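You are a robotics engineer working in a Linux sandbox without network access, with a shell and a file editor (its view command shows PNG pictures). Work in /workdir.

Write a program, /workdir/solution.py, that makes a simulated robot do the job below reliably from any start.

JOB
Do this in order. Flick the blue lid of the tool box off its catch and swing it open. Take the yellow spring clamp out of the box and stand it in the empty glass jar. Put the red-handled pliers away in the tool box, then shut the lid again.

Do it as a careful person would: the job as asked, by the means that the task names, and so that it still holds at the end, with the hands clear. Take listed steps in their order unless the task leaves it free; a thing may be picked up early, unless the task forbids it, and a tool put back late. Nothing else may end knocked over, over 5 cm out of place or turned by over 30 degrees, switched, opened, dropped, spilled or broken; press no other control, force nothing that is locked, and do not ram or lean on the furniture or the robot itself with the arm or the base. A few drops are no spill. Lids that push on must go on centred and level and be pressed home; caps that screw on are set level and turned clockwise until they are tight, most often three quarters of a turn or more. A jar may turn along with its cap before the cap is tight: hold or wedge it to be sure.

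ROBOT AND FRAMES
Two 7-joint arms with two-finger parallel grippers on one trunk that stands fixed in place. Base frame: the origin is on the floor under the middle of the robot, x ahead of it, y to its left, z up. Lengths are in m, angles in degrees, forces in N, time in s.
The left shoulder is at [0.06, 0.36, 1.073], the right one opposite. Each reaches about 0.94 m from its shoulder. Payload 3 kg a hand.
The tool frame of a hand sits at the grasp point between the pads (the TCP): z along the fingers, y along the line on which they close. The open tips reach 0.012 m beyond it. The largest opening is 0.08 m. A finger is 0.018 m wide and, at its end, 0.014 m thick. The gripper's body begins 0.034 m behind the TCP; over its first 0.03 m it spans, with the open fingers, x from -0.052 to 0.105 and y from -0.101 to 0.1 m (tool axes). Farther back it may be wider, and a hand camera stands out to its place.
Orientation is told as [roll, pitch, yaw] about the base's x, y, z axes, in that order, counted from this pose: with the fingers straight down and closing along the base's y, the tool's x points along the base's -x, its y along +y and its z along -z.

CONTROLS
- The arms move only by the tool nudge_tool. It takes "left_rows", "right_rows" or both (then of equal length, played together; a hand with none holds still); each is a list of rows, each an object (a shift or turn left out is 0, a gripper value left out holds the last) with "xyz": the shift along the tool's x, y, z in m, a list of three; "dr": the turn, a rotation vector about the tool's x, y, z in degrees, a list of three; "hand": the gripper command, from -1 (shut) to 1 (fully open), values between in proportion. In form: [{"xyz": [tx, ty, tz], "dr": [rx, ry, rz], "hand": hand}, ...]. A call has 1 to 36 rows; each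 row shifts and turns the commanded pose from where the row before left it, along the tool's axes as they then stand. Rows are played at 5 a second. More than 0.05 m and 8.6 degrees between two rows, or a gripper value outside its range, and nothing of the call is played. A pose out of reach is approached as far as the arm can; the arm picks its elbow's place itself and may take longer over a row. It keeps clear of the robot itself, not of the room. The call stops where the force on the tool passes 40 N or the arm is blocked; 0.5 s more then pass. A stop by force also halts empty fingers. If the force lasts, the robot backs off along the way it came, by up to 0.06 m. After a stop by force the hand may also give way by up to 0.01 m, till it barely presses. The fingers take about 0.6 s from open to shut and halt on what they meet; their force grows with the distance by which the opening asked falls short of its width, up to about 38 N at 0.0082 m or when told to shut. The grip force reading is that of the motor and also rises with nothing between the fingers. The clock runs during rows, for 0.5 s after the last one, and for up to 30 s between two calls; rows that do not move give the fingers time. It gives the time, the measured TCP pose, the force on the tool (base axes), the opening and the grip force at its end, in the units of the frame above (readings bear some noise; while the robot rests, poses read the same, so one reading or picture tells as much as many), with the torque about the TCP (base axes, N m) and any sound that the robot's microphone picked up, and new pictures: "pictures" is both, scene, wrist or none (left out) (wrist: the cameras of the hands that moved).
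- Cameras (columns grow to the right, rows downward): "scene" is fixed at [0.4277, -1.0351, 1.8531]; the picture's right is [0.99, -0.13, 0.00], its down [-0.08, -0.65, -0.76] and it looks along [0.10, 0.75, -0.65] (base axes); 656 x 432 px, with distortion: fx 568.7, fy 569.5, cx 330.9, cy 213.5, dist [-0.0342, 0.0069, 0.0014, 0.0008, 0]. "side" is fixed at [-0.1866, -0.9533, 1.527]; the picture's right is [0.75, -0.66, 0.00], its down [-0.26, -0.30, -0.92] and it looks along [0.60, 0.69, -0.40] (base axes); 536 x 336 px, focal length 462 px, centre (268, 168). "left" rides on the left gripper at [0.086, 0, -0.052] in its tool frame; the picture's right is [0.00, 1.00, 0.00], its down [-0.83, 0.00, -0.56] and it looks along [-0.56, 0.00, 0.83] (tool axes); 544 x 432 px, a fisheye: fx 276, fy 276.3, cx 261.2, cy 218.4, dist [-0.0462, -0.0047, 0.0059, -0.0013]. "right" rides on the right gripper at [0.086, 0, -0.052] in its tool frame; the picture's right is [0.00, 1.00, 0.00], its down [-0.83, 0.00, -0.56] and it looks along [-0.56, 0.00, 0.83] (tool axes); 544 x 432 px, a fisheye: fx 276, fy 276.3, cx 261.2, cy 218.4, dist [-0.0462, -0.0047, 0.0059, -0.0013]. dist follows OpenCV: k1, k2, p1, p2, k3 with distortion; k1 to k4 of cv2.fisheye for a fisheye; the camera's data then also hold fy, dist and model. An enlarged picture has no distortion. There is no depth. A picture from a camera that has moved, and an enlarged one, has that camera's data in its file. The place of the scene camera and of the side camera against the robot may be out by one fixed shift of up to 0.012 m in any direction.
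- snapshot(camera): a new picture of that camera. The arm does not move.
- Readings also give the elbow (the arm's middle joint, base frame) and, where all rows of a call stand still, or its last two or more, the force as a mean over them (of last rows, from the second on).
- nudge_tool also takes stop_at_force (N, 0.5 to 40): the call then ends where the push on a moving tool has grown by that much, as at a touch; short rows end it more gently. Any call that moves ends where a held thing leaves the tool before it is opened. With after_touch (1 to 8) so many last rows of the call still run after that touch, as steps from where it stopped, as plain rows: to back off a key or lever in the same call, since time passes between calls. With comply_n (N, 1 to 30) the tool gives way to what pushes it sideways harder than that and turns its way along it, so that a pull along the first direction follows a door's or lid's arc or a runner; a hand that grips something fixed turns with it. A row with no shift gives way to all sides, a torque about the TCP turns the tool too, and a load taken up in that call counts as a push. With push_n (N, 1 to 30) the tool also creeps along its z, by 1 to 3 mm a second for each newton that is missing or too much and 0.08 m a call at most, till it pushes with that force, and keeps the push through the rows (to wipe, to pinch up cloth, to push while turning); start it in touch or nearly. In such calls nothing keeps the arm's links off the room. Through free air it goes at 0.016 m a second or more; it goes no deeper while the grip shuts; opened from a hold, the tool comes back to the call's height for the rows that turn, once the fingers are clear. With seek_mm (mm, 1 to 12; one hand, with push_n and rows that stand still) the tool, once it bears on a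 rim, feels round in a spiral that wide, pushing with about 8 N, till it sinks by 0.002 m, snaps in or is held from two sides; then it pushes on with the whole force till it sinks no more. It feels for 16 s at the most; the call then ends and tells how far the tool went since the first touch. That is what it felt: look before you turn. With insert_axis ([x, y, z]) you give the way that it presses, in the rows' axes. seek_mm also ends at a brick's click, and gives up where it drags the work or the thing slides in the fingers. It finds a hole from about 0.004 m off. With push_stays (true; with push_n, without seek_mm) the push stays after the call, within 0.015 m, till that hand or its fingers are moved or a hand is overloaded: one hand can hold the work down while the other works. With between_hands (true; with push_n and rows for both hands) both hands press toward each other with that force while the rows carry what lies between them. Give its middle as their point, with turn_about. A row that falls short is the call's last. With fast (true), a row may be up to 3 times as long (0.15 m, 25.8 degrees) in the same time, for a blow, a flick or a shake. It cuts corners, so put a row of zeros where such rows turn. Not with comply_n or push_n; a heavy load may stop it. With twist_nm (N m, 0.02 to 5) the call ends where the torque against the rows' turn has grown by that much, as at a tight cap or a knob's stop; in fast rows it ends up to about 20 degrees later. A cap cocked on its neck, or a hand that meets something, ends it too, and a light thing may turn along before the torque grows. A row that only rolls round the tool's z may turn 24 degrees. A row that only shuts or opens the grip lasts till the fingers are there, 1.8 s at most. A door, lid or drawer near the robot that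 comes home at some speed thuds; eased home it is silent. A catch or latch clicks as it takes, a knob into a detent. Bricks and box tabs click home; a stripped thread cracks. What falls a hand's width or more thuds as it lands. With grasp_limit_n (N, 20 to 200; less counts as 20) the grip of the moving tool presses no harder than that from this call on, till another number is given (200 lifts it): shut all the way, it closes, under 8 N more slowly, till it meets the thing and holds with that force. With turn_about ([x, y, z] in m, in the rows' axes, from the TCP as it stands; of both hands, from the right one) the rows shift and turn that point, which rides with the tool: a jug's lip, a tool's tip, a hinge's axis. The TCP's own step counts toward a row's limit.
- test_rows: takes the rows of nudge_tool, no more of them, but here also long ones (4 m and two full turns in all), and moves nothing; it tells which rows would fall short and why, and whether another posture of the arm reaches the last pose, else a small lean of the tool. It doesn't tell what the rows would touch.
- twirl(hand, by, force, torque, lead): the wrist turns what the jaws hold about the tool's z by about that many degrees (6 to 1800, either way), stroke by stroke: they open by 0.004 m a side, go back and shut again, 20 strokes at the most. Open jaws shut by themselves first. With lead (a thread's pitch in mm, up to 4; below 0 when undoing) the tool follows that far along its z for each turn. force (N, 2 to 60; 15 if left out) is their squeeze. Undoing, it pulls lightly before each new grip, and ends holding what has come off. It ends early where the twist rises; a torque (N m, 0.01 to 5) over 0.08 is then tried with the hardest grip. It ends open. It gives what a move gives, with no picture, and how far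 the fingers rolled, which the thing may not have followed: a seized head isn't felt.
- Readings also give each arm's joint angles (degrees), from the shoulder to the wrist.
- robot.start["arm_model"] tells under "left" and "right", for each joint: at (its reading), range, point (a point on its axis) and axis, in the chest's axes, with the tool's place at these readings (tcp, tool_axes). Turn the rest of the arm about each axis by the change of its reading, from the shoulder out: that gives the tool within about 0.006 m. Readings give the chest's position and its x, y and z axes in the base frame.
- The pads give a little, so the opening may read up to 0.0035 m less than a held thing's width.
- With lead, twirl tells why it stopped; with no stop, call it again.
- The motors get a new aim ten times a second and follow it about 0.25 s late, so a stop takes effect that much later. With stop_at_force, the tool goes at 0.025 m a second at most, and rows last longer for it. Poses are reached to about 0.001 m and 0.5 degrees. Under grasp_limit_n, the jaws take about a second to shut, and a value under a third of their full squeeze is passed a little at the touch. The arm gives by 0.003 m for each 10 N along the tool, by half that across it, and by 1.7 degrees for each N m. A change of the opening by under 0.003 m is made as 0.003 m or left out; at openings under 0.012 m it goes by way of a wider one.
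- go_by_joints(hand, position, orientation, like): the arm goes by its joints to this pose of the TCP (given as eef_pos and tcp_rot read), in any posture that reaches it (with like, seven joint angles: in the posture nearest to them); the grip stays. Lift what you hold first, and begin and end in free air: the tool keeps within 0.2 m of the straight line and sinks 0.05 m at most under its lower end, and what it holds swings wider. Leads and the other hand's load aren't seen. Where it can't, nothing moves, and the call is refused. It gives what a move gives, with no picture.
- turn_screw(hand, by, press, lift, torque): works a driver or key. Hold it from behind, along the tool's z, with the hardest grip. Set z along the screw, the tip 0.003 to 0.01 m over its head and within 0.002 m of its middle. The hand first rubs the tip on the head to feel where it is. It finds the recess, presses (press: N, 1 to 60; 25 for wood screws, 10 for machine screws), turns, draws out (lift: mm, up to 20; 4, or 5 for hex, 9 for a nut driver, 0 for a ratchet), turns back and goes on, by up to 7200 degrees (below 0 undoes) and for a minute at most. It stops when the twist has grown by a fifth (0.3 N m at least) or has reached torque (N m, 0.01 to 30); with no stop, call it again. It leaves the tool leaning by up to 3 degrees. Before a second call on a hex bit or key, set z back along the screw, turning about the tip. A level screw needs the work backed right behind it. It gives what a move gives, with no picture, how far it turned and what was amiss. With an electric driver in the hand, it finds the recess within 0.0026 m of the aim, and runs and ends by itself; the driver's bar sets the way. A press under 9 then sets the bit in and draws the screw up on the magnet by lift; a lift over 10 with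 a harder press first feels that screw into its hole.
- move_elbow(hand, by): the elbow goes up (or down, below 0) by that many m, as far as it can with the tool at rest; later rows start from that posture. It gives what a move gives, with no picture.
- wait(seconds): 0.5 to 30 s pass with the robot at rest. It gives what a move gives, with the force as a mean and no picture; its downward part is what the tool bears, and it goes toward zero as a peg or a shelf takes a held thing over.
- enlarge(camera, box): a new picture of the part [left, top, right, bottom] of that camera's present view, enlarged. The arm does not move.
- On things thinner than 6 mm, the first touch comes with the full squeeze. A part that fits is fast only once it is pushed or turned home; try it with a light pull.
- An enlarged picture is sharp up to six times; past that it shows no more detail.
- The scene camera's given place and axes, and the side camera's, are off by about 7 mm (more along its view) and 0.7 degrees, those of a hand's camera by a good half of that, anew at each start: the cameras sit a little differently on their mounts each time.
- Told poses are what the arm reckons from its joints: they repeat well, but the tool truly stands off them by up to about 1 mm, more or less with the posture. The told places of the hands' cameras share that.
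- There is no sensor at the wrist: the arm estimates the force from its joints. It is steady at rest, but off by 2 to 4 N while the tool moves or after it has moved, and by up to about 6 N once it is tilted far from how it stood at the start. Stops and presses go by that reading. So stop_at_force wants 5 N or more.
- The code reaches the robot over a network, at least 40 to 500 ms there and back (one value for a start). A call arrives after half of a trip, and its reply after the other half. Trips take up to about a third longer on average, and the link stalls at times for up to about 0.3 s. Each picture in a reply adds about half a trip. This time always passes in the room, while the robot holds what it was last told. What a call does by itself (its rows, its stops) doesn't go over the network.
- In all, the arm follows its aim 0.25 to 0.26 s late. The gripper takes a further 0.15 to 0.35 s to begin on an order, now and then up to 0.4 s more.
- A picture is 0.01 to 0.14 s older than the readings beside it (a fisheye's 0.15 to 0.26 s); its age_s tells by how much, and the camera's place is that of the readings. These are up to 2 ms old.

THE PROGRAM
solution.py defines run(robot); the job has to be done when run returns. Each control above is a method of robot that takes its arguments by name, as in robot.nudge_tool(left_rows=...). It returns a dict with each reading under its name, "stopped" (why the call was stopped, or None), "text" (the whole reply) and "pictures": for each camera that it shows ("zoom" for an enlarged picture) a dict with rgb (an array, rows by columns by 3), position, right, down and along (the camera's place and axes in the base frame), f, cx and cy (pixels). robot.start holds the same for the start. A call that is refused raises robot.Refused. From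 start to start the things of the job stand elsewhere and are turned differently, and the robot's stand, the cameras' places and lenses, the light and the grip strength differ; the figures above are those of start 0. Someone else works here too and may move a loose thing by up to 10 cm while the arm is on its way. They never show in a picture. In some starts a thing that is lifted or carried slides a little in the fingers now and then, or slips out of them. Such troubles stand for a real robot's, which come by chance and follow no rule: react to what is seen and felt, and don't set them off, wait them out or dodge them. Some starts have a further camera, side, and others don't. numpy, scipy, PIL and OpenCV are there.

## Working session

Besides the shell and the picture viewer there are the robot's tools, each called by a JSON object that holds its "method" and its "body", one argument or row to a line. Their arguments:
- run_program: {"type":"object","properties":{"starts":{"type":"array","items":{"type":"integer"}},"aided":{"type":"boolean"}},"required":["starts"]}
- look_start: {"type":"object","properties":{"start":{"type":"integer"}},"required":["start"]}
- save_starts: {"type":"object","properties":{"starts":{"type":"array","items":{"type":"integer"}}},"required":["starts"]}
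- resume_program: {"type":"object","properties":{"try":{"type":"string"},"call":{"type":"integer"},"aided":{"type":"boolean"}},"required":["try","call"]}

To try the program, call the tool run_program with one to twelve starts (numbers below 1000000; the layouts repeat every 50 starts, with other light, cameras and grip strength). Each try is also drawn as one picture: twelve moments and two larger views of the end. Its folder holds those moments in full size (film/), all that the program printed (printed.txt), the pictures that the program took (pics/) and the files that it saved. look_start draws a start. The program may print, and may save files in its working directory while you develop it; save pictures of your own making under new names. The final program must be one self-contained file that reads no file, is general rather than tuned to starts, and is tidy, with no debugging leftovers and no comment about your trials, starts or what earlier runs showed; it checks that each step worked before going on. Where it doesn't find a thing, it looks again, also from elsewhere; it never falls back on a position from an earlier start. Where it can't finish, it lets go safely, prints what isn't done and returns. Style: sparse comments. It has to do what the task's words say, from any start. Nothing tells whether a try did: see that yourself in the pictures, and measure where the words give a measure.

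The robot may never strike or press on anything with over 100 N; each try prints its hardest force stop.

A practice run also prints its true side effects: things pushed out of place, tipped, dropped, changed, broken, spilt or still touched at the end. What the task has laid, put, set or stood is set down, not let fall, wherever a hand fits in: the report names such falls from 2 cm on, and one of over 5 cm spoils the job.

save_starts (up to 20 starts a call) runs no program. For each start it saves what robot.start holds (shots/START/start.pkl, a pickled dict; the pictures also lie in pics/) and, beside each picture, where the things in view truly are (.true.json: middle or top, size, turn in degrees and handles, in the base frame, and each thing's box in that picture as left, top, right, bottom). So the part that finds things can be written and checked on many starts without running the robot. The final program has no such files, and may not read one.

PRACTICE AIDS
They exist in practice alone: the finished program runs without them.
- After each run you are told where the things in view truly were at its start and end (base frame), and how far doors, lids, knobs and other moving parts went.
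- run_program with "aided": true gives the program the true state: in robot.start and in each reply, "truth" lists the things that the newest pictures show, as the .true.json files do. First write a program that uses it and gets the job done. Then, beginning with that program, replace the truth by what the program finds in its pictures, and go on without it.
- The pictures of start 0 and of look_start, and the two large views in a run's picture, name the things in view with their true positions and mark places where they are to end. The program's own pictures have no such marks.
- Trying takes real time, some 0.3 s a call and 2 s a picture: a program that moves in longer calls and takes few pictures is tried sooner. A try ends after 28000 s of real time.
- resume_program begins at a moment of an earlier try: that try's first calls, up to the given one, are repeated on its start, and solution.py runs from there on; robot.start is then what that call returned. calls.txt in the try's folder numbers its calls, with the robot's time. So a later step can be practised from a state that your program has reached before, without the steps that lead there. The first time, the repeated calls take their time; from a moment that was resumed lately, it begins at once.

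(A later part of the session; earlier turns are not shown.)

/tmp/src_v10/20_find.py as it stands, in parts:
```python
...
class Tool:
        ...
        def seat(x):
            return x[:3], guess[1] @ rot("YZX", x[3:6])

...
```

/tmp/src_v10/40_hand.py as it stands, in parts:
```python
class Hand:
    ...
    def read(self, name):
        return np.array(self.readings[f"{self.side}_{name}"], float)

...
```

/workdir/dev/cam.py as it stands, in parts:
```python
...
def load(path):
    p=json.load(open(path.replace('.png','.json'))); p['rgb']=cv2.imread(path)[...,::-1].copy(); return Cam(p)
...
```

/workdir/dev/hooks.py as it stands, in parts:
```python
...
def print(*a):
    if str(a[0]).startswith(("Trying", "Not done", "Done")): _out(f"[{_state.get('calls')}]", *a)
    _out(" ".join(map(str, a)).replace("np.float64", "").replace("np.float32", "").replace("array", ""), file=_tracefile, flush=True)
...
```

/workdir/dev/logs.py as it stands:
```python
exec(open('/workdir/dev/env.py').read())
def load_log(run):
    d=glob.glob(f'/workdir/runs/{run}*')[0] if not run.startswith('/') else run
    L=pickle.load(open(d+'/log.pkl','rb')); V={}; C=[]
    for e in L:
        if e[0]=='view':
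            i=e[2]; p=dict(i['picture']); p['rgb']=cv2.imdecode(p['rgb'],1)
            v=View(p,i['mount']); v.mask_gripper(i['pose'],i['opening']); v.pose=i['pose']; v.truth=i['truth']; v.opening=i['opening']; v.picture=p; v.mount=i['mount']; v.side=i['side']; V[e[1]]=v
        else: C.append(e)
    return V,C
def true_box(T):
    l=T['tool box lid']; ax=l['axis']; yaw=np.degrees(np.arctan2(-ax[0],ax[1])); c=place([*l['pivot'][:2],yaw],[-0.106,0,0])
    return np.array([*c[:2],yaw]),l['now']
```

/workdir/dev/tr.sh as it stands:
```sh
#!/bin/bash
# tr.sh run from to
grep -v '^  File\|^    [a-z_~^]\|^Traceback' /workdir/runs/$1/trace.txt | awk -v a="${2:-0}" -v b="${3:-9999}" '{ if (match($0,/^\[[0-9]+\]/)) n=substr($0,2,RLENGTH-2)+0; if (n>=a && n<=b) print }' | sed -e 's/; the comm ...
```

```bash
cd /workdir; W=230 dev/tr.sh 068_start7025 60 125
```

```text
[60] nudge left t=145.0 [0.608, 0.4868, 0.9691] [-0.1, -14.8, 95.9] F [-0.2, -0.5, 1.4] op 0.0799 0.0 q [2, 10, -12, 123, -17, 48, 98]
 travel left [ 2. 10. -12. 123. -18. 48. 98.] True
[61] look left 
 > find_lying 17 ['pliers'] (([ 0.6048, 0.5211, 96.75 ]), (0.96481127))
[62] nudge left t=147.5 [0.6048, 0.52, 0.8835] [-0.2, -14.8, 96.9] F [-1.1, -1.0, 2.9] op 0.0799 0.0 q [-1, 19, -14, 125, -18, 36, 98]
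[63] look left 
 > find_lying 18 ['pliers'] (([ 0.605 , 0.5227, 96.75 ]), (0.9557512))
[64] nudge left t=149.5 [0.6046, 0.5223, 0.8621] [-0.1, -14.8, 96.9] F [-1.5, -1.3, 2.4] op 0.0799 0.1 q [-1, 22, -14, 124, -18, 34, 98]
[65] nudge left t=152.2 [0.6045, 0.5218, 0.8345] [-0.1, -14.8, 96.9] F [-0.8, -1.0, 3.8] op 0.0799 0.0 q [-1, 26, -14, 124, -18, 30, 99]
[66] nudge left t=154.5 [0.6046, 0.5216, 0.8345] [0.0, -14.8, 96.8] F [-1.3, -1.0, 5.0] op 0.0482 42.1 q [-1, 26, -14, 124, -18, 30, 99]
[67] nudge left t=157.6 [0.6088, 0.4862, 0.9689] [0.1, -14.8, 96.7] F [-1.3, -0.1, -1.1] op 0.0482 41.7 q [3, 10, -13, 123, -17, 48, 98]
[68] look left pliers: [0.617, 0.487, 0.962] yaw=96.0 tilt=1 foot=[0.953, 0.971]
 > find_held 19 ['pliers'] (([0.0044, 0. , 0.0057]), ([-165.25 , -0.9375, 180. ]), (0.9536054076088799))
 > fit_held 19 ['pliers'] (([0.0028, 0.0006, 0.0094]), ([-169.4338, 0.2249, 179.7324]), (0.6440677966101694))
 bite 11.6
== lay_down
[69] nudge left t=166.3 [0.6047, 0.5229, 0.8344] [0.0, -14.8, 96.8] F [-1.5, -1.5, 2.9] op 0.0482 42.2 q [0, 26, -14, 124, -17, 30, 98] stopped in row 33 (left hand): the force on the tool changed by as much as was asked; the comm
[70] nudge left t=168.3 [0.6047, 0.5229, 0.8344] [0.0, -14.8, 96.8] F [-1.4, -1.5, 3.3] op 0.0644 0.1 q [0, 26, -14, 124, -17, 30, 98]
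[71] nudge left t=171.4 [0.6095, 0.4863, 0.9695] [0.0, -14.8, 96.8] F [-0.6, -1.5, 1.1] op 0.0644 0.1 q [4, 10, -14, 123, -17, 48, 98]
Trying to put the pliers in the box: the pliers slid toward the fingertips.
== stow_pliers
== locate
[72] nudge left t=174.7 [0.618, 0.3957, 1.1024] [-0.2, -20.2, 90.2] F [-1.2, -0.3, 2.4] op 0.0644 0.0 q [11, 1, -8, 114, -22, 68, 101]
 travel left [ 11. 1. -9. 113. -21. 68. 101.] True
[73] look left pliers: [0.612, 0.524, 0.828] yaw=96.0 tilt=1 foot=[0.818, 0.837]
 > find_lying 20 ['pliers'] (([ 0.6029, 0.5207, 97.125 ]), (0.9169271))
== hover
[74] nudge left t=178.2 [0.6073, 0.4852, 0.9701] [0.1, -15.2, 96.8] F [-1.1, 0.2, 1.2] op 0.0644 0.1 q [4, 10, -14, 123, -17, 48, 99]
 travel left [ 4. 10. -14. 123. -17. 48. 99.] True
[75] nudge left t=180.0 [0.6073, 0.485, 0.9698] [0.1, -15.2, 96.8] F [-1.3, -0.2, 0.4] op 0.0799 0.0 q [4, 10, -14, 123, -18, 48, 99]
[76] look left 
 > find_lying 21 ['pliers'] (([ 0.6034, 0.5223, 96.75 ]), (0.9607849))
[77] nudge left t=182.5 [0.6036, 0.5225, 0.8848] [0.1, -15.2, 96.8] F [0.9, -1.9, 1.7] op 0.0799 0.1 q [1, 19, -15, 124, -17, 36, 98]
[78] look left 
 > find_lying 22 ['pliers'] (([ 0.6042, 0.5234, 96.75 ]), (0.94900286))
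[79] nudge left t=184.5 [0.6042, 0.5238, 0.8628] [0.1, -15.3, 96.8] F [-0.9, -0.3, 2.9] op 0.0799 0.1 q [1, 22, -15, 124, -17, 34, 98]
[80] nudge left t=187.3 [0.6042, 0.5238, 0.8345] [0.1, -15.2, 96.8] F [-1.8, -1.3, 2.7] op 0.0799 0.0 q [0, 26, -15, 124, -17, 30, 99]
[81] nudge left t=189.8 [0.6042, 0.5238, 0.8345] [0.1, -15.3, 96.8] F [-0.9, -1.4, 1.7] op 0.0482 42.0 q [0, 26, -15, 124, -17, 30, 99]
[82] nudge left t=192.9 [0.6092, 0.4879, 0.9697] [0.1, -15.3, 96.8] F [-1.6, -0.1, -1.4] op 0.0482 41.5 q [4, 10, -14, 123, -17, 48, 99]
[83] look left pliers: [0.617, 0.488, 0.963] yaw=96.0 tilt=1 foot=[0.953, 0.972]
 > find_held 23 ['pliers'] (([0.0051, 0.0001, 0.0055]), ([-165. , -1.5, 180. ]), (0.9486589814186096))
 > fit_held 23 ['pliers'] (([0.0035, 0.0007, 0.0097]), ([-169.2336, -0.114 , 179.8904]), (0.6440677966101694))
 bite 11.2
== lay_down
[84] nudge left t=201.8 [0.6042, 0.5249, 0.8345] [0.1, -15.3, 96.8] F [-0.8, -1.4, 2.3] op 0.0482 41.3 q [1, 26, -16, 124, -17, 30, 98] stopped in row 33 (left hand): the force on the tool changed by as much as was asked; the comm
[85] nudge left t=204.3 [0.6042, 0.5249, 0.8346] [0.1, -15.3, 96.3] F [-0.5, -1.1, 2.7] op 0.0641 0.0 q [1, 26, -16, 124, -17, 30, 98]
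[86] nudge left t=207.5 [0.6082, 0.4884, 0.9695] [-0.1, -14.6, 96.3] F [-1.2, -1.6, 1.7] op 0.0641 0.0 q [5, 10, -15, 123, -16, 48, 97]
Trying to put the pliers in the box: the pliers slid toward the fingertips.
== stow_pliers
== locate
[87] nudge left t=210.8 [0.6172, 0.3977, 1.1023] [0.0, -19.8, 90.1] F [-1.6, -0.7, -0.3] op 0.0641 0.0 q [12, 1, -10, 114, -21, 68, 101]
 travel left [ 12. 1. -10. 113. -21. 68. 101.] True
[88] look left pliers: [0.612, 0.525, 0.828] yaw=96.0 tilt=1 foot=[0.818, 0.837]
 > find_lying 24 ['pliers'] (([ 0.6023, 0.5223, 97.5 ]), (0.91340077))
== hover
[89] nudge left t=214.5 [0.6061, 0.4878, 0.9699] [-0.2, -14.6, 97.2] F [-1.0, -2.2, 2.9] op 0.0641 0.0 q [5, 10, -15, 123, -16, 48, 98]
 travel left [ 5. 10. -15. 123. -17. 48. 99.] True
[90] nudge left t=216.1 [0.6063, 0.4875, 0.97] [-0.2, -14.7, 97.1] F [-1.0, -1.8, 2.5] op 0.0799 0.1 q [5, 10, -15, 123, -17, 48, 98]
[91] look left 
 > find_lying 25 ['pliers'] (([ 0.6031, 0.5233, 97.125 ]), (0.9640276))
[92] nudge left t=218.5 [0.6033, 0.5236, 0.8844] [-0.2, -14.7, 97.2] F [-1.0, -0.3, 3.2] op 0.0799 0.2 q [2, 19, -16, 125, -16, 36, 97]
[93] look left 
 > find_lying 26 ['pliers'] (([ 0.6035, 0.525 , 96.75 ]), (0.95349264))
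[94] nudge left t=220.7 [0.6037, 0.5255, 0.8632] [-0.2, -14.7, 96.7] F [0.2, -1.2, 2.6] op 0.0799 0.0 q [1, 22, -16, 125, -16, 33, 96]
[95] nudge left t=223.4 [0.6039, 0.5255, 0.8347] [-0.2, -14.7, 96.7] F [-0.2, 0.2, 3.3] op 0.0799 0.0 q [1, 26, -16, 124, -16, 30, 97]
[96] nudge left t=225.7 [0.6037, 0.5254, 0.8347] [0.1, -14.7, 96.6] F [0.3, 0.0, 2.2] op 0.0482 42.0 q [1, 26, -16, 124, -16, 30, 97]
[97] nudge left t=228.8 [0.6077, 0.4898, 0.9697] [0.1, -14.7, 96.6] F [-0.5, -0.2, -2.4] op 0.0482 41.4 q [5, 10, -16, 123, -16, 48, 98]
[98] look left pliers: [0.616, 0.489, 0.963] yaw=96.0 tilt=1 foot=[0.953, 0.972]
 > find_held 27 ['pliers'] (([0.0054, 0.0001, 0.0057]), ([-165.5 , -0.9375, -180. ]), (0.9562860451804267))
 > fit_held 27 ['pliers'] (([0.0044, 0.0005, 0.0094]), ([-169.529 , 0.2761, 179.8289]), (0.6694915254237288))
 bite 11.3
== lay_down
[99] nudge left t=237.7 [0.6037, 0.527, 0.8346] [0.1, -14.7, 96.6] F [-1.1, -0.8, 1.6] op 0.0482 42.0 q [2, 26, -16, 124, -15, 30, 96] stopped in row 33 (left hand): the force on the tool changed by as much as was asked; the comma
[100] nudge left t=240.3 [0.6037, 0.527, 0.8346] [0.1, -14.7, 96.6] F [-1.1, -0.8, 2.1] op 0.0641 0.2 q [2, 26, -16, 124, -15, 30, 96]
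[101] nudge left t=243.5 [0.6072, 0.4889, 0.9699] [-0.2, -15.1, 96.6] F [-0.5, -0.2, 1.3] op 0.0641 0.1 q [6, 10, -17, 123, -17, 48, 98]
Trying to put the pliers in the box: the pliers slid toward the fingertips.
== stow_pliers
== locate
[102] nudge left t=246.9 [0.6167, 0.3957, 1.1019] [-0.4, -20.1, 90.4] F [-0.4, 0.9, 0.8] op 0.0641 0.1 q [13, 1, -11, 114, -22, 67, 102]
 travel left [ 14. 1. -11. 113. -21. 68. 101.] True
[103] look left pliers: [0.612, 0.526, 0.828] yaw=96.0 tilt=1 foot=[0.818, 0.837]
 > find_lying 28 ['pliers'] (([ 0.6015, 0.5232, 97.875 ]), (0.914183))
== hover
[104] nudge left t=250.6 [0.6063, 0.4868, 0.9696] [-0.1, -14.9, 97.8] F [-1.1, -1.0, 2.4] op 0.0641 0.1 q [6, 10, -16, 123, -16, 48, 99]
 travel left [ 6. 10. -17. 123. -16. 48. 99.] True
[105] nudge left t=252.2 [0.6062, 0.4868, 0.9696] [-0.1, -15.0, 97.8] F [-1.3, -0.9, 2.1] op 0.0799 0.0 q [6, 10, -16, 123, -17, 48, 99]
[106] look left 
 > find_lying 29 ['pliers'] (([ 0.6027, 0.5248, 97.5 ]), (0.9607631))
[107] nudge left t=254.7 [0.6024, 0.5243, 0.8854] [0.0, -15.0, 97.3] F [-0.4, -1.6, 2.0] op 0.0799 0.1 q [3, 19, -17, 125, -16, 36, 97]
[108] look left 
 > find_lying 30 ['pliers'] (([ 0.6035, 0.5258, 96.375 ]), (0.95403886))
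[109] nudge left t=256.7 [0.6027, 0.5257, 0.8626] [0.1, -15.0, 96.4] F [-1.6, -1.9, 2.9] op 0.0799 0.0 q [2, 22, -17, 125, -16, 33, 96]
[110] nudge left t=259.4 [0.603, 0.5257, 0.8347] [0.1, -15.0, 96.4] F [-1.8, -1.0, 4.1] op 0.0799 0.1 q [2, 26, -17, 124, -16, 30, 97]
[111] nudge left t=261.6 [0.603, 0.5256, 0.8347] [0.1, -15.0, 96.4] F [-1.3, -0.8, 3.2] op 0.0482 42.2 q [2, 26, -17, 124, -16, 30, 97]
[112] nudge left t=263.6 [0.6045, 0.5185, 0.9012] [0.0, -15.0, 96.4] F [-2.6, -1.2, 0.9] op 0.0 29.1 q [4, 17, -18, 125, -16, 38, 96] stopped in row 6 (left hand): the held thing left the tool
Trying to put the pliers in the box: the pliers slipped out of the fingers.
== stow_pliers
== locate
[113] nudge left t=267.2 [0.6175, 0.3968, 1.1026] [0.0, -19.9, 90.5] F [-0.3, -1.0, 1.7] op 0.0 29.1 q [14, 1, -12, 114, -21, 68, 101]
 travel left [ 14. 1. -12. 113. -21. 68. 101.] True
[114] look left pliers: [0.608, 0.528, 0.828] yaw=99.0 tilt=1 foot=[0.818, 0.837]
 > find_lying 31 ['pliers'] (([ 0.5979, 0.5248, 100.5 ]), (0.9136986))
== hover
[115] nudge left t=271.0 [0.6037, 0.4891, 0.9691] [-0.1, -15.1, 100.7] F [-0.3, -0.5, 0.1] op 0.0 29.4 q [7, 10, -17, 123, -16, 49, 102]
 travel left [ 7. 10. -17. 123. -16. 49. 101.] True
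[116] nudge left t=273.0 [0.6037, 0.4888, 0.9694] [-0.1, -15.1, 100.7] F [-0.4, -0.4, 0.3] op 0.0799 0.0 q [7, 10, -17, 123, -16, 49, 102]
[117] look left 
 > find_lying 32 ['pliers'] (([ 0.5992, 0.5263, 99. ]), (0.95825636))
[118] nudge left t=275.5 [0.5991, 0.5263, 0.8845] [0.1, -15.1, 99.0] F [-0.8, -3.1, 2.7] op 0.0799 0.1 q [3, 19, -18, 125, -16, 36, 98]
[119] look left 
 > find_lying 33 ['pliers'] (([ 0.5998, 0.5274, 99.375 ]), (0.94857705))
[120] nudge left t=277.5 [0.5999, 0.5274, 0.8623] [-0.1, -14.9, 99.4] F [-0.1, -1.5, 2.1] op 0.0799 0.0 q [3, 22, -18, 125, -15, 34, 98]
[121] nudge left t=280.3 [0.5998, 0.5274, 0.8346] [-0.1, -14.9, 99.4] F [-1.6, -0.7, 3.8] op 0.0799 0.0 q [2, 26, -17, 124, -15, 30, 99]
[122] nudge left t=282.8 [0.5997, 0.5274, 0.8345] [0.1, -14.9, 99.4] F [-1.4, -0.4, 3.0] op 0.0482 41.8 q [2, 26, -17, 124, -15, 31, 99]
[123] nudge left t=285.9 [0.6059, 0.492, 0.9691] [0.1, -15.0, 99.3] F [0.0, 0.4, -1.0] op 0.0482 41.7 q [7, 10, -18, 123, -16, 49, 100]
[124] look left pliers: [0.614, 0.493, 0.963] yaw=99.0 tilt=1 foot=[0.953, 0.972]
 > find_held 34 ['pliers'] (([0.0043, 0.0001, 0.0055]), ([-165. , -1.6875, 180. ]), (0.946926674164666))
 > fit_held 34 ['pliers'] (([0.007 , 0.0005, 0.0019]), ([-165.3244, -0.0832, 179.5405]), (0.6491228070175439))
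 bite 18.1
== aim_at_box
[125] nudge left t=292.2 [0.6623, -0.002, 1.0609] [0.0, -0.2, 1.3] F [-2.0, -0.6, -0.8] op 0.0482 40.8 q [23, 29, 10, 80, -5, 72, 35]
 travel left [24. 29. 10. 80. -5. 72. 35.] True
```

```bash
cd /workdir; ls dev /tmp/*.py | head -100; ls runs | sed 's/_start.*//' | sort | uniq -c | tr '\n' ' '
```

```text
/tmp/a.py
/tmp/b2.py
/tmp/b3.py
/tmp/b4.py
/tmp/b5.py
/tmp/b6.py
/tmp/bite.py
/tmp/dbg.py
/tmp/e.py
/tmp/ev.py
/tmp/ev2.py
/tmp/ev3.py
/tmp/ev4.py
/tmp/ev5.py
/tmp/mont.py
/tmp/solution_v10.py
/tmp/t.py
/tmp/v1.py
/tmp/v10.py
/tmp/v11.py
/tmp/v2.py
/tmp/v3.py
/tmp/v4.py
/tmp/v5.py
/tmp/v6.py
/tmp/v7.py
/tmp/v8.py
/tmp/v9.py
/tmp/x.py

dev:
base0.py
bite.py
boxcal.py
boxcheck.py
boxdata.py
build.sh
calib.py
cam.py
clampcal.py
clampdata.py
creep.py
drags.py
e1.py
e10.py
e11.py
e12.py
e13.py
e14.py
e15.py
e16.py
e2.py
e3.py
e4.py
e5.py
e6.py
e7.py
e8.py
e9.py
ends.py
env.py
fake.py
fakeall.sh
fuzz.py
grips.py
held.py
heldcheck.py
hooks.py
jarcheck.py
jardata.py
kin.py
lay.py
logs.py
mont.py
mounts.pkl
overlay.py
ovrun.py
pleval.py
plheld.py
refind.py
resume_head.py
showheld.py
sub.py
summ.py
survey.py
tr.sh
x1.py
x_drag.py
x_slant.py
      1 004       1 005       1 006       1 007       1 008       1 009       1 010       3 011       1 012       1 013       1 014       1 015       1 016       1 017       1 018       1 019       1 020       1 021       1 022       6 023       1 024       1 025       1 026       1 027       4 028       1 029       6 030       8 031      10 032       1 033       1 034       1 035      10 036       9 037       9 038       8 042       4 043       1 044       1 045       1 046       4 047       6 048       1 049       8 050       2 051       2 052      12 053      12 054      12 055       1 056       1 057       1 058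       1 059       2 060       1 061       1 062       8 063      12 064      12 065      12 066       7 067       3 068 
```

```bash
cd /workdir; cat dev/grips.py; echo ------; cat dev/creep.py; echo -----; cat dev/bite.py; grep -c . /dev/null; grep -H "slipped" runs/*/printed.txt | sed 's/runs\///; s/\/printed.txt//; s/Trying to .*: //' | awk -F: '{print $1, $2}' | sort | uniq -c
```

```text
import re,glob,sys
num=lambda s:[float(x) for x in re.findall(r'-?\d+\.?\d*(?:e-?\d+)?',s)]
for f in sorted(sum([glob.glob(f'/workdir/runs/{p}*/trace.txt') for p in sys.argv[1:]],[])):
    L=open(f).read().split('\n')
    try: i0=L.index('== stow_pliers')
    except ValueError: continue
    pushed=False
    for i in range(i0,len(L)):
        l=L[i]
        if l in('== push_aside','== draw_aside'): pushed=True
        if 'nudge' in l and ' op ' in l:
            op=num(l.split(' op ')[1])[:2]; P=num(l.split('t=')[1])
            prev=next((x for x in L[i-1::-1] if ' op ' in x),'')
            if 0.04<op[0]<0.056 and num(prev.split(' op ')[1])[0]>0.07 and P[3]<0.86:
                nx=next(x for x in L[i+1:] if ' op ' in x); o2=num(nx.split(' op ')[1])[:2]
                fh=[x for x in L[i+1:i+8] if '_held' in x][:2]
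                s=' '.join(str([round(v,4) for v in num(x.split("']",1)[1])][:5]) for x in fh)
                print(f.split('/')[-2],'P' if pushed else '-',l.split()[0],l.split()[2][0],'z',P[3],'rot',P[4:7],'F',P[7:10],'op',op,'->',o2,'SLIP' if 'left the tool' in nx else '',s)
------
exec(open('/workdir/dev/env.py').read())
for d in sorted(sum([glob.glob(f'/workdir/runs/{p}*') for p in sys.argv[2:]],[])):
    L=pickle.load(open(d+'/log.pkl','rb')); out=[]
    fits={e[1]:e[3] for e in L if e[0]=='fit_held'}
    for e in L:
        if e[0]=='view' and 0.04<e[2]['opening']<(0.056 if sys.argv[1]=='pliers' else 0.075) and sys.argv[1] in e[2]['truth']:
            i=e[2]; t=i['truth'][sys.argv[1]]; p,A=i['pose']; c=(np.array(t['centre'])-p)@A
            if np.linalg.norm(c)<0.06: out.append(f"{e[1]}:{np.round(c*1000,1)} t{t.get('tilt')}"+(f" fit z{fits[e[1]][0][0][2]*1000:.1f}" if e[1] in fits else ''))
    print(d.split('/')[-1],*out)
-----
exec(open('/workdir/dev/logs.py').read())
def fit2(view, tool, pose, guesses, ssig, fsig):
    pivot = np.array([tool.pivot, 0, 0])
    half = np.concatenate(tool.coloured_edges + tool.grey_edges) - pivot
    n=sum(map(len, tool.coloured_edges))
    grey = np.tile(np.arange(len(half)) >= n, 2)
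    def refined(guess, pitch):
        def seat(x):
            return x[:3], guess[1] @ rot("YZX", x[3:6])
        def pixels_of(x):
            origin, axes = seat(x)
            uv = view.project(pose[0] + (origin + both_sides(half @ rot("z", x[6]) + pivot) @ axes.T) @ pose[1].T)
            return uv + (x[7] * edge_normals(uv) * ~grey[:, None])[:, None]
        x, agree = fit_edges(view, np.where(grey[:, None], GREY, tool.tint), pixels_of, [*guess[0], pitch, 0, 0, 0, 0],
                             [0.006, 0.002, 0.006, 6, 3, 5, ssig, fsig], (12, 8, 6, 4, 3, 2, 2), 0.15, grey)
        return seat(x), agree, x
    return max(itertools.starmap(refined, itertools.product(guesses, span(10, 5))), key=lambda fit: fit[1])
if __name__=='__main__':
    D=[]
    for d in sorted(sum([glob.glob(f'/workdir/runs/{p}*') for p in ('036','037','038','042','043')],[])):
        V,C=load_log(d)
        for e in C:
            if e[0]=='fit_held' and e[2][0]=='pliers':
                v=V[e[1]]; t=v.truth.get('pliers')
                D.append((d.split('/')[-1],e[1],v.picture,v.mount,v.pose,v.opening,e[2][2],e[3],t))
    pickle.dump(D,open('/tmp/heldp.pkl','wb')); print(len(D))
0
      1 030_start22 [45] the clamp slipped out of the fingers.
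      1 031_start6 [89] the pliers slipped out of the fingers.
      1 032_start0 [70] the pliers slipped out of the fingers.
      1 032_start0 [81] the pliers slipped out of the fingers.
      1 032_start14 [66] the pliers slipped out of the fingers.
      1 036_start25 [73] the pliers slipped out of the fingers.
      1 042_start95 [148] the pliers slipped out of the fingers.
      1 042_start95 [159] the pliers slipped out of the fingers.
      1 043_start102 [82] the pliers slipped out of the fingers.
      1 043_start119 [95] the pliers slipped out of the fingers.
      1 043_start145 [91] the pliers slipped out of the fingers.
      1 048_start226 [115] the pliers slipped out of the fingers.
      1 049_start226 [84] the pliers slipped out of the fingers.
      1 049_start226 [95] the pliers slipped out of the fingers.
      1 053_start5009 the pliers slipped out of the fingers.
      1 053_start5010 the pliers slipped out of the fingers.
      1 054_start5020 the pliers slipped out of the fingers.
      1 054_start5021 the pliers slipped out of the fingers.
      1 054_start5022 the pliers slipped out of the fingers.
      2 055_start5035 the pliers slipped out of the fingers.
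      1 062_start5028 [29] the pliers slipped out of the fingers.
      2 065_start7049 the pliers slipped out of the fingers.
      1 066_start7012 the pliers slipped out of the fingers.
      1 066_start7013 the pliers slipped out of the fingers.
      3 066_start7018 the pliers slipped out of the fingers.
      1 067_start7021 the pliers slipped out of the fingers.
      4 067_start7024 the pliers slipped out of the fingers.
      1 067_start7025 the pliers slipped out of the fingers.
      1 068_start7025 [112] the pliers slipped out of the fingers.
```

```bash
cd /workdir; python3 dev/grips.py 2>&1 | tail -150 | cut -c1-200
```

```text
(no output)
```

```bash
cd /workdir; python3 dev/grips.py 03 04 05 06 2>&1 | cut -c1-170 | sed 's/_start/_/; s/, /,/g' | awk '{print}' | grep -c .; python3 dev/grips.py 03 04 05 06 2>&1 | cut -c1-150 | sed 's/_start/_/; s/, /,/g' | grep SLIP; for r in 031_start6 032_start0 032_start14 036_start25 042_start95 043_start102 043_start119 043_start145 048_start226 049_start226; do echo "--- $r"; grep -B0 "left the tool" runs/$r/trace.txt | grep -v "op 0.06\|op 0.07" | sed 's/q \[[^]]*\]//; s/the commanded.*//' | cut -c1-200; done
```

```text
151
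031_6 - [88] l z 0.8331 rot [-0.2,-0.1,0.7] F [-1.5,0.2,-1.6] op [0.0483,24.5] -> [0.0,16.8] SLIP 
032_0 - [69] l z 0.8339 rot [-0.1,0.0,86.3] F [0.3,0.9,1.2] op [0.0483,37.7] -> [0.0382,0.0] SLIP 
032_0 - [80] l z 0.8343 rot [-0.1,0.2,85.8] F [0.1,-2.1,1.0] op [0.0483,37.3] -> [0.0282,0.0] SLIP 
032_14 - [65] l z 0.8343 rot [0.0,0.0,-27.5] F [0.6,-0.5,1.2] op [0.0483,39.0] -> [0.0,6.9] SLIP 
036_25 - [72] l z 0.8365 rot [0.0,-19.9,96.5] F [1.5,-0.3,1.6] op [0.0484,28.1] -> [0.0308,0.0] SLIP 
042_95 P [158] l z 0.8347 rot [-0.2,0.0,51.5] F [0.9,0.0,4.3] op [0.0482,29.9] -> [0.0304,0.1] SLIP 
043_102 P [81] l z 0.8341 rot [0.1,0.0,2.8] F [0.2,-0.1,3.5] op [0.0483,20.6] -> [0.033,0.1] SLIP 
043_119 P [94] l z 0.8348 rot [0.2,-10.3,-37.2] F [-1.0,-0.6,1.5] op [0.0498,45.2] -> [0.0384,0.1] SLIP 
049_226 - [83] l z 0.8347 rot [-0.1,-15.1,145.6] F [0.0,-1.0,3.6] op [0.0481,44.9] -> [0.0,32.9] SLIP 
049_226 - [94] l z 0.8347 rot [-0.1,-15.1,146.1] F [0.5,-1.4,3.0] op [0.0481,44.6] -> [0.0382,0.0] SLIP 
062_5028 - [28] l z 0.8359 rot [0.1,43.7,-73.5] F [-0.2,-2.5,0.1] op [0.0484,23.9] -> [0.0137,0.0] SLIP 
068_7025 - [111] l z 0.8347 rot [0.1,-15.0,96.4] F [-1.3,-0.8,3.2] op [0.0482,42.2] -> [0.0,29.1] SLIP 
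--- 031_start6
--
[89] nudge left t=150.9 [0.5865, 0.3601, 0.9184] [0.1, 0.1, 0.8] F [-0.4, -1.1, -0.6] op 0.0 16.8  stopped in row 7 (left hand): the held thing left the tool; 
--- 032_start0
--
[70] nudge left t=160.9 [0.553, 0.3501, 0.879] [-0.2, 0.0, 86.2] F [-0.3, -0.7, -0.8] op 0.0382 0.0  stopped in row 4 (left hand): the held thing left the tool; 
--
[81] nudge left t=186.1 [0.5527, 0.3513, 0.9742] [-0.2, 0.2, 85.8] F [-0.7, 0.4, -0.2] op 0.0282 0.0  heard: thud stopped in row 10 (left hand): the held thing left the tool; 
--- 032_start14
--
[66] nudge left t=114.4 [0.6229, 0.3606, 0.9122] [0.1, -0.3, -27.5] F [0.2, 0.1, -0.3] op 0.0 6.9  stopped in row 6 (left hand): the held thing left the tool; 
--- 036_start25
--
[73] nudge left t=122.3 [0.6101, 0.4846, 0.9551] [-0.3, -19.9, 96.6] F [0.4, 0.4, -0.6] op 0.0308 0.0  stopped in row 10 (left hand): the held thing left the tool; 
--- 042_start95
--
[148] nudge left t=297.8 [0.6248, 0.4104, 0.9716] [2.0, -26.6, 50.3] F [-0.5, -2.7, 1.7] op 0.031 0.0  stopped in row 17 (left hand): the held thing left the tool; 
--
[159] nudge left t=317.6 [0.6069, 0.4063, 0.9726] [0.0, 0.2, 51.5] F [-2.0, -0.5, 0.2] op 0.0304 0.1  heard: thud stopped in row 10 (left hand): the held thing left the tool; 
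--- 043_start102
--
[82] nudge left t=195.5 [0.6198, 0.3249, 0.9572] [0.1, -0.2, 2.8] F [0.2, -0.8, -0.2] op 0.033 0.1  heard: thud stopped in row 9 (left hand): the held thing left the tool; 
--- 043_start119
--
[95] nudge left t=192.5 [0.6905, 0.2858, 0.8863] [0.0, -10.0, -37.2] F [0.4, -0.8, -0.1] op 0.0384 0.1  stopped in row 5 (left hand): the held thing left the tool; 
--- 043_start145
--
[90] nudge left t=182.0 [0.6695, 0.0002, 0.9306] [-0.1, 0.3, -44.2] F [-2.1, 1.3, 1.7] op 0.0382 0.0  stopped in row 21 (left hand): the held thing left the tool; 
--- 048_start226
--
[114] nudge left t=215.3 [0.5664, 0.6204, 0.8889] [0.1, 43.9, -14.2] F [0.1, -2.3, 2.1] op 0.0377 0.0  stopped in row 22 (left hand): the held thing left the tool; 
--- 049_start226
--
[84] nudge left t=165.6 [0.5828, 0.5782, 0.9068] [-0.2, -15.0, 145.6] F [-0.3, 0.1, -1.0] op 0.0 32.9  stopped in row 6 (left hand): the held thing left the tool; 
--
[95] nudge left t=184.5 [0.5978, 0.5673, 0.9588] [-0.3, -15.0, 146.2] F [0.6, -1.4, 0.4] op 0.0382 0.0  stopped in row 11 (left hand): the held thing left the tool; 
```

```bash
cd /workdir; cat dev/logs.py dev/env.py; cat > dev/tips.py <<'E'
exec(open('/workdir/dev/env.py').read())
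rows=[]
for d in sorted(glob.glob('/workdir/runs/0[3-6]*')):
    try: L=pickle.load(open(d+'/log.pkl','rb'))
    except Exception: continue
    V={e[1]:e[2] for e in L if e[0]=='view'}
    rough={e[1]:e[3] for e in L if e[0]=='find_held' and e[2][0]=='pliers'}
    for e in L:
        if e[0]=='fit_held' and e[2][0]=='pliers':
            i=V[e[1]]; t=i['truth'].get('pliers')
            if not t: continue
            p,A=i['pose']; c=(np.array(t['centre'])-p)@A
            def depth(seat,o=None):
                n=seat[1][:,2]*np.sign(seat[1][2,2]); return 1000*((seat[0] if o is None else o)@n)
            s=e[3][0]; r=rough[e[1]][0]
            rows.append((d.split('/')[-1],e[1],'cam' if s[1][0,0]>0 else 'away',depth(s,c),depth(s),depth(r),t.get('tilt'),e[3][1],np.degrees(np.arcsin(s[1][2,0]))))
for side in ('cam','away'):
    R=[r for r in rows if r[2]==side]; a=np.array([r[3:6] for r in R])
    print(side,len(R),'true',a[:,0].mean().round(1),a[:,0].std().round(1),'fit err',(a[:,1]-a[:,0]).mean().round(1),(a[:,1]-a[:,0]).std().round(1),'rough err',(a[:,2]-a[:,0]).mean().round(1),(a[:,2]-a[:,0]).std().round(1))
for r in rows:
    if r[3]>8 or r[4]>8: print(r[0],r[1],r[2],np.round(r[3:6],1),r[6],round(r[7],2),round(r[8]))
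E
python3 dev/tips.py
```

```text
exec(open('/workdir/dev/env.py').read())
def load_log(run):
    d=glob.glob(f'/workdir/runs/{run}*')[0] if not run.startswith('/') else run
    L=pickle.load(open(d+'/log.pkl','rb')); V={}; C=[]
    for e in L:
        if e[0]=='view':
            i=e[2]; p=dict(i['picture']); p['rgb']=cv2.imdecode(p['rgb'],1)
            v=View(p,i['mount']); v.mask_gripper(i['pose'],i['opening']); v.pose=i['pose']; v.truth=i['truth']; v.opening=i['opening']; v.picture=p; v.mount=i['mount']; v.side=i['side']; V[e[1]]=v
        else: C.append(e)
    return V,C
def true_box(T):
    l=T['tool box lid']; ax=l['axis']; yaw=np.degrees(np.arctan2(-ax[0],ax[1])); c=place([*l['pivot'][:2],yaw],[-0.106,0,0])
    return np.array([*c[:2],yaw]),l['now']
import pickle,json,glob,sys,time
for f in sorted(glob.glob('/workdir/src/[0-8]*.py')): exec(compile(open(f).read(),f,'exec'))
np.set_printoptions(precision=4,suppress=True,linewidth=200)
def loadpic(path):
    p=json.load(open(path.replace('.png','.json'))); p['rgb']=cv2.imread(path)[...,::-1].copy(); return p
def start(s): return pickle.load(open(f'/workdir/shots/{s}/start.pkl','rb'))
def mounts(s):
    st=start(s); return {h:find_mount(st['pictures'][h],st[h+'_opening'])[0] for h in HANDS}
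def rect(v,o,ex,ey,ru,rv,res,gain=1,step=0.01):
    us=np.arange(ru[0],ru[1],res*np.sign(ru[1]-ru[0])); vs=np.arange(rv[0],rv[1],res*np.sign(rv[1]-rv[0]))
    g=np.array(o)+us[None,:,None]*np.array(ex)+vs[:,None,None]*np.array(ey)
    uv=v.project(g).astype(np.float32)
    im=cv2.remap(v.rgb,uv[...,0],uv[...,1],cv2.INTER_CUBIC)
    im=np.clip(255*(im[...,::-1]/255.*gain)**0.7,0,255).astype(np.uint8).copy()
    U=[(i,a) for a in np.arange(-1,1.5,step) for i in [np.abs(us-a).argmin()] if abs(us[i]-a)<res]
    V=[(i,a) for a in np.arange(-1,1.5,step) for i in [np.abs(vs-a).argmin()] if abs(vs[i]-a)<res]
    for i,a in U:
        cv2.putText(im,'%d'%round(a*1000),(int(i)-10,12),0,0.33,(0,255,255))
        for j,b in V: im[j,i]=(0,255,255)
    for j,b in V: cv2.putText(im,'%d'%round(b*1000),(1,int(j)+4),0,0.33,(0,255,255))
    return im
def stack(ims,cols=1):
    h=max(i.shape[0] for i in ims); w=max(i.shape[1] for i in ims)
    if cols==1: return np.vstack([np.pad(i,((0,0),(0,w-i.shape[1]),(0,0))) for i in ims])
    ims=[np.pad(i,((0,h-i.shape[0]),(0,w-i.shape[1]),(0,0))) for i in ims]
    ims+=[np.zeros_like(ims[0])]*(-len(ims)%cols)
    return np.vstack([np.hstack(ims[i:i+cols]) for i in range(0,len(ims),cols)])
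def tool_pose(view):
    """tool pose from the told camera place"""
    R=view.axes.T@CAMERA_AXES
    u,_,v=np.linalg.svd(R); R=u@v
    return view.position-R@CAMERA_PLACE,R
_m={}
def wview(path,s,opening=0.08):
    h='left' if 'left' in path else 'right'
    if s not in _m: _m[s]=mounts(s)
    p=loadpic(path); pose=tool_pose(View(p)); v=View(p,_m[s][h]); v.mask_gripper(pose,opening); v.pose=pose; return v
def draw(v,pts=None,scale=2,gain=1.0,mask=False,col=(0,255,0),im=None):
    if im is None:
        im=np.clip(255*(v.rgb[...,::-1]/255.*gain)**0.7,0,255).astype(np.uint8)
        if mask: im=(im*(0.5+0.5*v.open[...,None])).astype(np.uint8)
        im=cv2.resize(im,None,fx=scale,fy=scale,interpolation=cv2.INTER_CUBIC)
    if pts is not None:
        for u in v.project(np.reshape(pts,(-1,3))):
            if np.abs(u).max()<2000: cv2.circle(im,tuple(((u+0.5)*scale-0.5).round().astype(int).tolist()),1,col,-1)
    return im
def things(s,cam='scene'):
    d=json.load(open(f'/workdir/shots/{s}/pics/000_{cam}.true.json'))
    L=d if isinstance(d,list) else [v for v in d.values() if isinstance(v,list)][0]
    return {t['name']:t for t in L}
def all_things(s):
    T={}
    for cam in ('side','scene','left','right'):
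        try: T.update(things(s,cam))
        except FileNotFoundError: pass
    return T
def start_box(s):
    l=all_things(s)['tool box lid']; ax=l['axis']; yaw=np.degrees(np.arctan2(-ax[0],ax[1])); c=place([*l['pivot'][:2],yaw],[-0.106,0,0]); return np.array([*c[:2],yaw])
cam 40 true 6.7 1.3 fit err 0.7 2.0 rough err 0.6 1.4
away 78 true 7.0 1.3 fit err -2.0 1.9 rough err 1.1 1.2
036_start18 25 cam [8.7 6.7 7.7] 9 0.65 -17
036_start20 22 away [ 8.4  8.3 10.1] 1 0.55 18
036_start20 24 away [ 8.7  6.2 13.2] 1 0.52 19
036_start24 18 away [ 8.3  5.6 10.7] 1 0.63 15
036_start24 20 away [9.  4.9 8.3] 2 0.59 15
036_start25 26 away [8.3 4.9 8. ] 1 0.61 5
036_start26 18 away [9.3 8.8 9.6] 1 0.48 25
036_start26 20 away [8.9 8.  9.5] 4 0.51 24
036_start27 20 away [8.3 4.1 7.9] 5 0.82 -4
036_start28 18 cam [8.7 7.5 7.6] 1 0.59 -22
036_start28 20 cam [8.7 8.4 7.6] 20 0.6 -22
037_start31 19 cam [8.7 9.6 9.4] 1 0.7 14
037_start33 24 away [8.3 5.6 9.9] 14 0.85 -16
038_start40 18 away [ 8.5  6.  10.4] 14 0.87 -17
038_start40 20 away [8.3 5.6 8.8] 9 0.9 -15
038_start44 21 away [ 9.3 12.2  9. ] 13 0.47 20
038_start44 23 away [9.8 8.1 9.7] 3 0.45 27
038_start44 24 away [ 9.7  8.2 10.6] 6 0.5 26
038_start49 20 away [8.6 5.3 9. ] 6 0.7 -3
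049_start226 18 cam [ 7.6 13.8  9.1] 1 0.46 43
063_start6006 24 away [8.5 7.2 8.7] 19 0.85 -20
063_start6006 25 away [8.7 5.6 9.7] 19 0.85 -22
063_start6018 19 cam [ 7.4 11.   6.6] 1 0.65 23
063_start6018 23 cam [7.2 9.9 5.5] 16 0.64 17
063_start6018 27 cam [ 7.9 12.6  6.4] 1 0.65 33
063_start6026 20 cam [ 7.6 11.5  7.1] 16 0.64 24
063_start6026 24 cam [7.6 9.7 6.5] 16 0.6 13
063_start6026 28 cam [ 6.8 10.5  6.2] 16 0.56 19
063_start6026 35 cam [ 7.8 10.7  7.9] 2 0.71 22
063_start6043 21 away [7.3 8.1 9.8] 1 0.82 -32
063_start6043 23 away [8.9 7.5 9.8] 17 0.86 -22
063_start6043 24 away [ 8.3  6.3 10.2] 17 0.88 -21
068_start7018 19 cam [ 7.9 11.   7.1] 1 0.66 26
068_start7018 21 cam [ 7.9  8.7 10.2] 2 0.65 22
068_start7024 19 cam [6.5 9.  9.7] 16 0.7 4
068_start7025 19 away [6.9 9.8 6.7] 1 0.64 11
068_start7025 23 away [ 6.6 10.2  6.7] 1 0.64 11
068_start7025 27 away [ 6.6 10.   6.9] 1 0.67 10
```

```bash
cd /workdir; W=200 dev/tr.sh 043_start145 80 91 | sed 's/q \[[^]]*\]//'; echo; W=200 dev/tr.sh 042_start95 143 148| sed 's/q \[[^]]*\]//'; echo; W=200 dev/tr.sh 048_start226 109 114| sed 's/q \[[^]]*\]//'; grep -c "slid toward" runs/*/printed.txt | grep -v ":0"
```

```text
[80] look left 
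 > find_lying 20 ['pliers'] (([ 0.6254, 0.3048, 209.5 ]), (0.972247))
[81] nudge left t=161.2 [0.6249, 0.3048, 0.8629] [0.0, -0.3, -150.7] F [-1.1, 1.6, 1.8] op 0.08 0.0 
[82] nudge left t=163.6 [0.625, 0.3045, 0.835] [0.0, -0.4, -150.7] F [-1.0, 0.2, 0.2] op 0.08 0.1 
[83] nudge left t=165.9 [0.6249, 0.3044, 0.8353] [0.0, -0.2, -150.6] F [0.0, 0.8, 1.9] op 0.049 35.6 
[84] nudge left t=168.5 [0.6248, 0.3043, 0.9757] [0.1, -0.1, -150.6] F [0.6, 1.4, -2.3] op 0.0482 34.0 
[85] look left 
 > find_held 21 ['pliers'] (([-0.0027, 0.0001, 0.0127]), ([-175.5 , 0.9375, 180. ]), (0.9820355770323012))
 > fit_held 21 ['pliers'] (([-0.0025, -0.0001, 0.0101]), ([ 179.7542, 1.7488, -179.9224]), (0.5338983050847458))
== aim_at_box
[86] nudge left t=174.2 [0.664, -0.0034, 1.0605] [-0.2, -0.1, 0.0] F [-2.0, 0.6, -1.1] op 0.048 34.4 
 travel left [-102. -72. 84. 74. 74. 100. 2.] True
[87] look left 
 > fit_box 22 [] (([ 0.6678, -0.0012, -0.2665]), (104.958131230106), (0.8405797101449275))
[88] nudge left t=177.0 [0.6696, -0.0002, 1.0322] [-0.2, 0.3, -43.8] F [-1.8, 0.4, -0.3] op 0.048 34.1 
 travel left [-102. -71. 89. 76. 72. 96. -43.] True
[89] look left 
 > find_held 23 ['pliers'] (([-0.0028, -0.0001, 0.0126]), ([-179.4931, -0.6878, -179.9454]), (0.977070257282257))
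 > fit_held 23 ['pliers'] (([-0.0023, 0.0013, 0.0078]), ([-178.5296, 1.9137, -179.9748]), (0.6694915254237288))
== lay_down
[90] nudge left t=182.0 [0.6695, 0.0002, 0.9306] [-0.1, 0.3, -44.2] F [-2.1, 1.3, 1.7] op 0.0382 0.0  stopped in row 21 (left hand): the held thing left the tool
[91] nudge left t=184.1 [0.6701, 0.0006, 1.0325] [-0.1, 0.3, -44.2] F [-1.6, 1.3, 0.3] op 0.0 26.1 
Trying to put the pliers in the box: the pliers slipped out of the fingers.
== stow_pliers
== locate

[143] go_by left t=285.1 [0.6115, 0.3142, 1.1041] [7.5, -21.5, -23.6] F [-0.6, -1.6, -0.4] op 0.05 29.5 
[144] go_by left t=286.8 [0.6256, 0.3214, 1.1703] [15.9, -28.4, -0.9] F [-2.2, -0.2, -0.3] op 0.05 29.3 
[145] go_by left t=288.6 [0.6659, 0.1627, 1.2004] [-6.7, -18.3, 2.4] F [-1.3, 2.1, 1.7] op 0.05 29.4 
[146] go_by left t=290.8 [0.6639, -0.0011, 1.0597] [0.2, 0.1, 0.6] F [-2.1, 0.2, 1.1] op 0.05 29.4 
 travel left [ 16. 30. 19. 79. -10. 72. 37.] True
[147] look left 
 > fit_box 40 [] (([ 0.6679, -0.001 , 0.2682]), (105.0432679357211), (0.8260869565217391))
== lay_on_counter
 travel left [ 92. 61. -96. 148. 107. 54. -83.] False
[148] nudge left t=297.8 [0.6248, 0.4104, 0.9716] [2.0, -26.6, 50.3] F [-0.5, -2.7, 1.7] op 0.031 0.0  stopped in row 17 (left hand): the held thing left the tool
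Trying to put the pliers in the box: the pliers slipped out of the fingers.
== stow_pliers
== locate

[109] nudge left t=202.6 [0.5624, 0.6215, 0.8631] [0.1, 44.2, -14.1] F [-0.4, -0.5, 0.1] op 0.0798 0.1 
[110] nudge left t=205.0 [0.5626, 0.6217, 0.8364] [0.2, 43.8, -14.1] F [-1.6, -0.8, 4.6] op 0.0798 0.1 
[111] nudge left t=206.9 [0.5626, 0.6213, 0.8361] [0.0, 43.5, -14.4] F [0.1, 1.3, 1.7] op 0.0476 44.9 
[112] nudge left t=210.0 [0.656, 0.5975, 0.9359] [0.1, 44.1, -14.2] F [-1.2, -0.5, -1.7] op 0.0476 44.0 
[113] look left 
 > find_held 28 ['pliers'] (([-0.0026, 0.0001, 0.0077]), ([-21.25 , 0.9375, -0. ]), (0.6011377671029833))
 > fit_held 28 ['pliers'] (([-0.0076, 0.0004, 0.0086]), ([-42.3191, 0.633 , 0.5402]), (0.6375))
 bite 11.2
== lay_down
[114] nudge left t=215.3 [0.5664, 0.6204, 0.8889] [0.1, 43.9, -14.2] F [0.1, -2.3, 2.1] op 0.0377 0.0  stopped in row 22 (left hand): the held thing left the tool
runs/048_start226/printed.txt:1
runs/049_start226/printed.txt:1
runs/063_start6018/printed.txt:2
runs/063_start6026/printed.txt:3
runs/068_start7024/printed.txt:1
runs/068_start7025/printed.txt:3
```

```bash
cd /workdir; cat > dev/gaps.py <<'E'
import re,glob,sys,numpy as np
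num=lambda s:[float(x) for x in re.findall(r'-?\d+\.?\d*(?:e-?\d+)?',s)]
rows=[]
for f in sorted(sum([glob.glob(f'/workdir/runs/{p}*/trace.txt') for p in sys.argv[1:]],[])):
    L=open(f).read().split('\n')
    try: i0=L.index('== stow_pliers')
    except ValueError: continue
    for i in range(i0,len(L)):
        l=L[i]
        if 'nudge' in l and ' op ' in l:
            op=num(l.split(' op ')[1])[:2]; P=num(l.split('t=')[1])
            prev=next((x for x in L[i-1::-1] if ' op ' in x),'')
            if 0.04<op[0]<0.056 and num(prev.split(' op ')[1])[0]>0.07 and P[3]<0.86:
                nx=next(x for x in L[i+1:] if ' op ' in x); o2=num(nx.split(' op ')[1])[:2]
                if o2[0]>0.07: continue
                lean=abs(P[5]); tips=0.012*np.cos(np.radians(lean))+0.009*np.sin(np.radians(lean))
                rows.append((f.split('/')[-2],lean,1000*(P[3]-tips-0.82),op[0],op[1],P[9],'left the tool' in nx,'stopped' in prev))
a=np.array([r[1:] for r in rows],float)
for lo,hi in ((-9,0.5),(0.5,1),(1,1.5),(1.5,2),(2,2.5),(2.5,3),(3,9)):
    m=(a[:,1]>=lo)&(a[:,1]<hi); print('gap',lo,hi,m.sum(),'slips',int(a[m,5].sum()),'stopped',int(a[m,6].sum()),'lean',a[m,0].mean().round(1) if m.any() else '')
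for lo,hi in ((0,3),(3,12),(12,22),(22,50)):
    m=(a[:,0]>=lo)&(a[:,0]<hi); print('lean',lo,hi,m.sum(),'slips',int(a[m,5].sum()),'gap',a[m,1].mean().round(1))
for lo,hi in ((0,25),(25,32),(32,40),(40,60)):
    m=(a[:,3]>=lo)&(a[:,3]<hi); print('force',lo,hi,m.sum(),'slips',int(a[m,5].sum()))
for r in rows:
    if r[0][:2] in ('06','05'): print(r[0],round(r[1]),round(r[2],1),r[3:])
E
python3 dev/gaps.py 03 04 05 06 | head -70
```

```text
gap -9 0.5 15 slips 0 stopped 0 lean 15.7
gap 0.5 1 25 slips 3 stopped 0 lean 16.7
gap 1 1.5 23 slips 3 stopped 0 lean 13.9
gap 1.5 2 26 slips 1 stopped 0 lean 3.1
gap 2 2.5 25 slips 4 stopped 0 lean 8.2
gap 2.5 3 13 slips 1 stopped 0 lean 7.7
gap 3 9 5 slips 0 stopped 0 lean 4.0
lean 0 3 59 slips 6 gap 1.8
lean 3 12 24 slips 1 gap 1.9
lean 12 22 28 slips 4 gap 1.3
lean 22 50 21 slips 1 gap 0.9
force 0 25 36 slips 3
force 25 32 19 slips 2
force 32 40 36 slips 3
force 40 60 41 slips 4
050_start202 0 1.4 (0.0485, 36.7, -0.7, False, False)
050_start203 5 1.4 (0.0487, 29.0, 0.1, False, False)
050_start212 0 0.5 (0.0478, 40.3, 2.0, False, False)
050_start219 10 2.5 (0.05, 21.6, 0.0, False, False)
050_start222 0 2.1 (0.0484, 43.7, 0.8, False, False)
050_start231 5 1.5 (0.0486, 24.0, -1.0, False, False)
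050_start240 15 0.4 (0.0486, 42.0, 2.7, False, False)
050_start245 0 0.8 (0.0481, 31.7, 2.8, False, False)
052_start38 0 1.7 (0.0484, 22.3, 0.7, False, False)
052_start44 0 0.9 (0.0483, 33.0, 0.9, False, False)
056_start5028 28 0.5 (0.049, 24.0, 0.2, False, False)
060_start1003 0 1.2 (0.0483, 31.7, 0.3, False, False)
060_start1028 28 0.1 (0.0485, 41.6, 0.0, False, False)
061_start5028 44 0.6 (0.0484, 23.9, 1.4, False, False)
061_start5028 0 0.7 (0.0484, 24.0, -0.2, False, False)
062_start5028 44 1.0 (0.0484, 23.9, 0.1, True, False)
062_start5028 44 0.9 (0.0484, 23.9, 3.2, False, False)
062_start5028 0 0.4 (0.0481, 23.4, 0.5, False, False)
063_start6006 28 1.1 (0.0482, 44.0, 2.2, False, False)
063_start6018 28 0.6 (0.0479, 29.1, -3.0, False, False)
063_start6018 20 0.3 (0.0479, 28.8, -2.7, False, False)
063_start6018 36 0.3 (0.0475, 28.8, -2.3, False, False)
063_start6022 0 1.0 (0.0481, 43.8, 3.4, False, False)
063_start6026 28 0.6 (0.0477, 43.1, 0.1, False, False)
063_start6026 20 1.0 (0.0479, 43.2, -0.1, False, False)
063_start6026 20 0.2 (0.0479, 42.7, -0.1, False, False)
063_start6026 20 0.3 (0.0479, 42.4, -0.3, False, False)
063_start6028 28 0.4 (0.0488, 27.3, -0.2, False, False)
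063_start6041 0 0.3 (0.0483, 35.1, 1.8, False, False)
063_start6043 28 1.1 (0.0482, 44.7, 1.9, False, False)
063_start6045 0 1.4 (0.0483, 33.6, 1.0, False, False)
068_start7018 28 0.6 (0.0478, 28.3, 1.6, False, False)
068_start7024 5 1.2 (0.0479, 40.4, 1.0, False, False)
068_start7024 5 0.9 (0.0483, 40.6, -0.2, False, False)
068_start7025 15 0.6 (0.0482, 42.1, 5.0, False, False)
068_start7025 15 0.6 (0.0482, 42.0, 1.7, False, False)
068_start7025 15 0.8 (0.0482, 42.0, 2.2, False, False)
068_start7025 15 0.8 (0.0482, 42.2, 3.2, True, False)
068_start7025 15 0.6 (0.0482, 41.8, 3.0, False, False)
```

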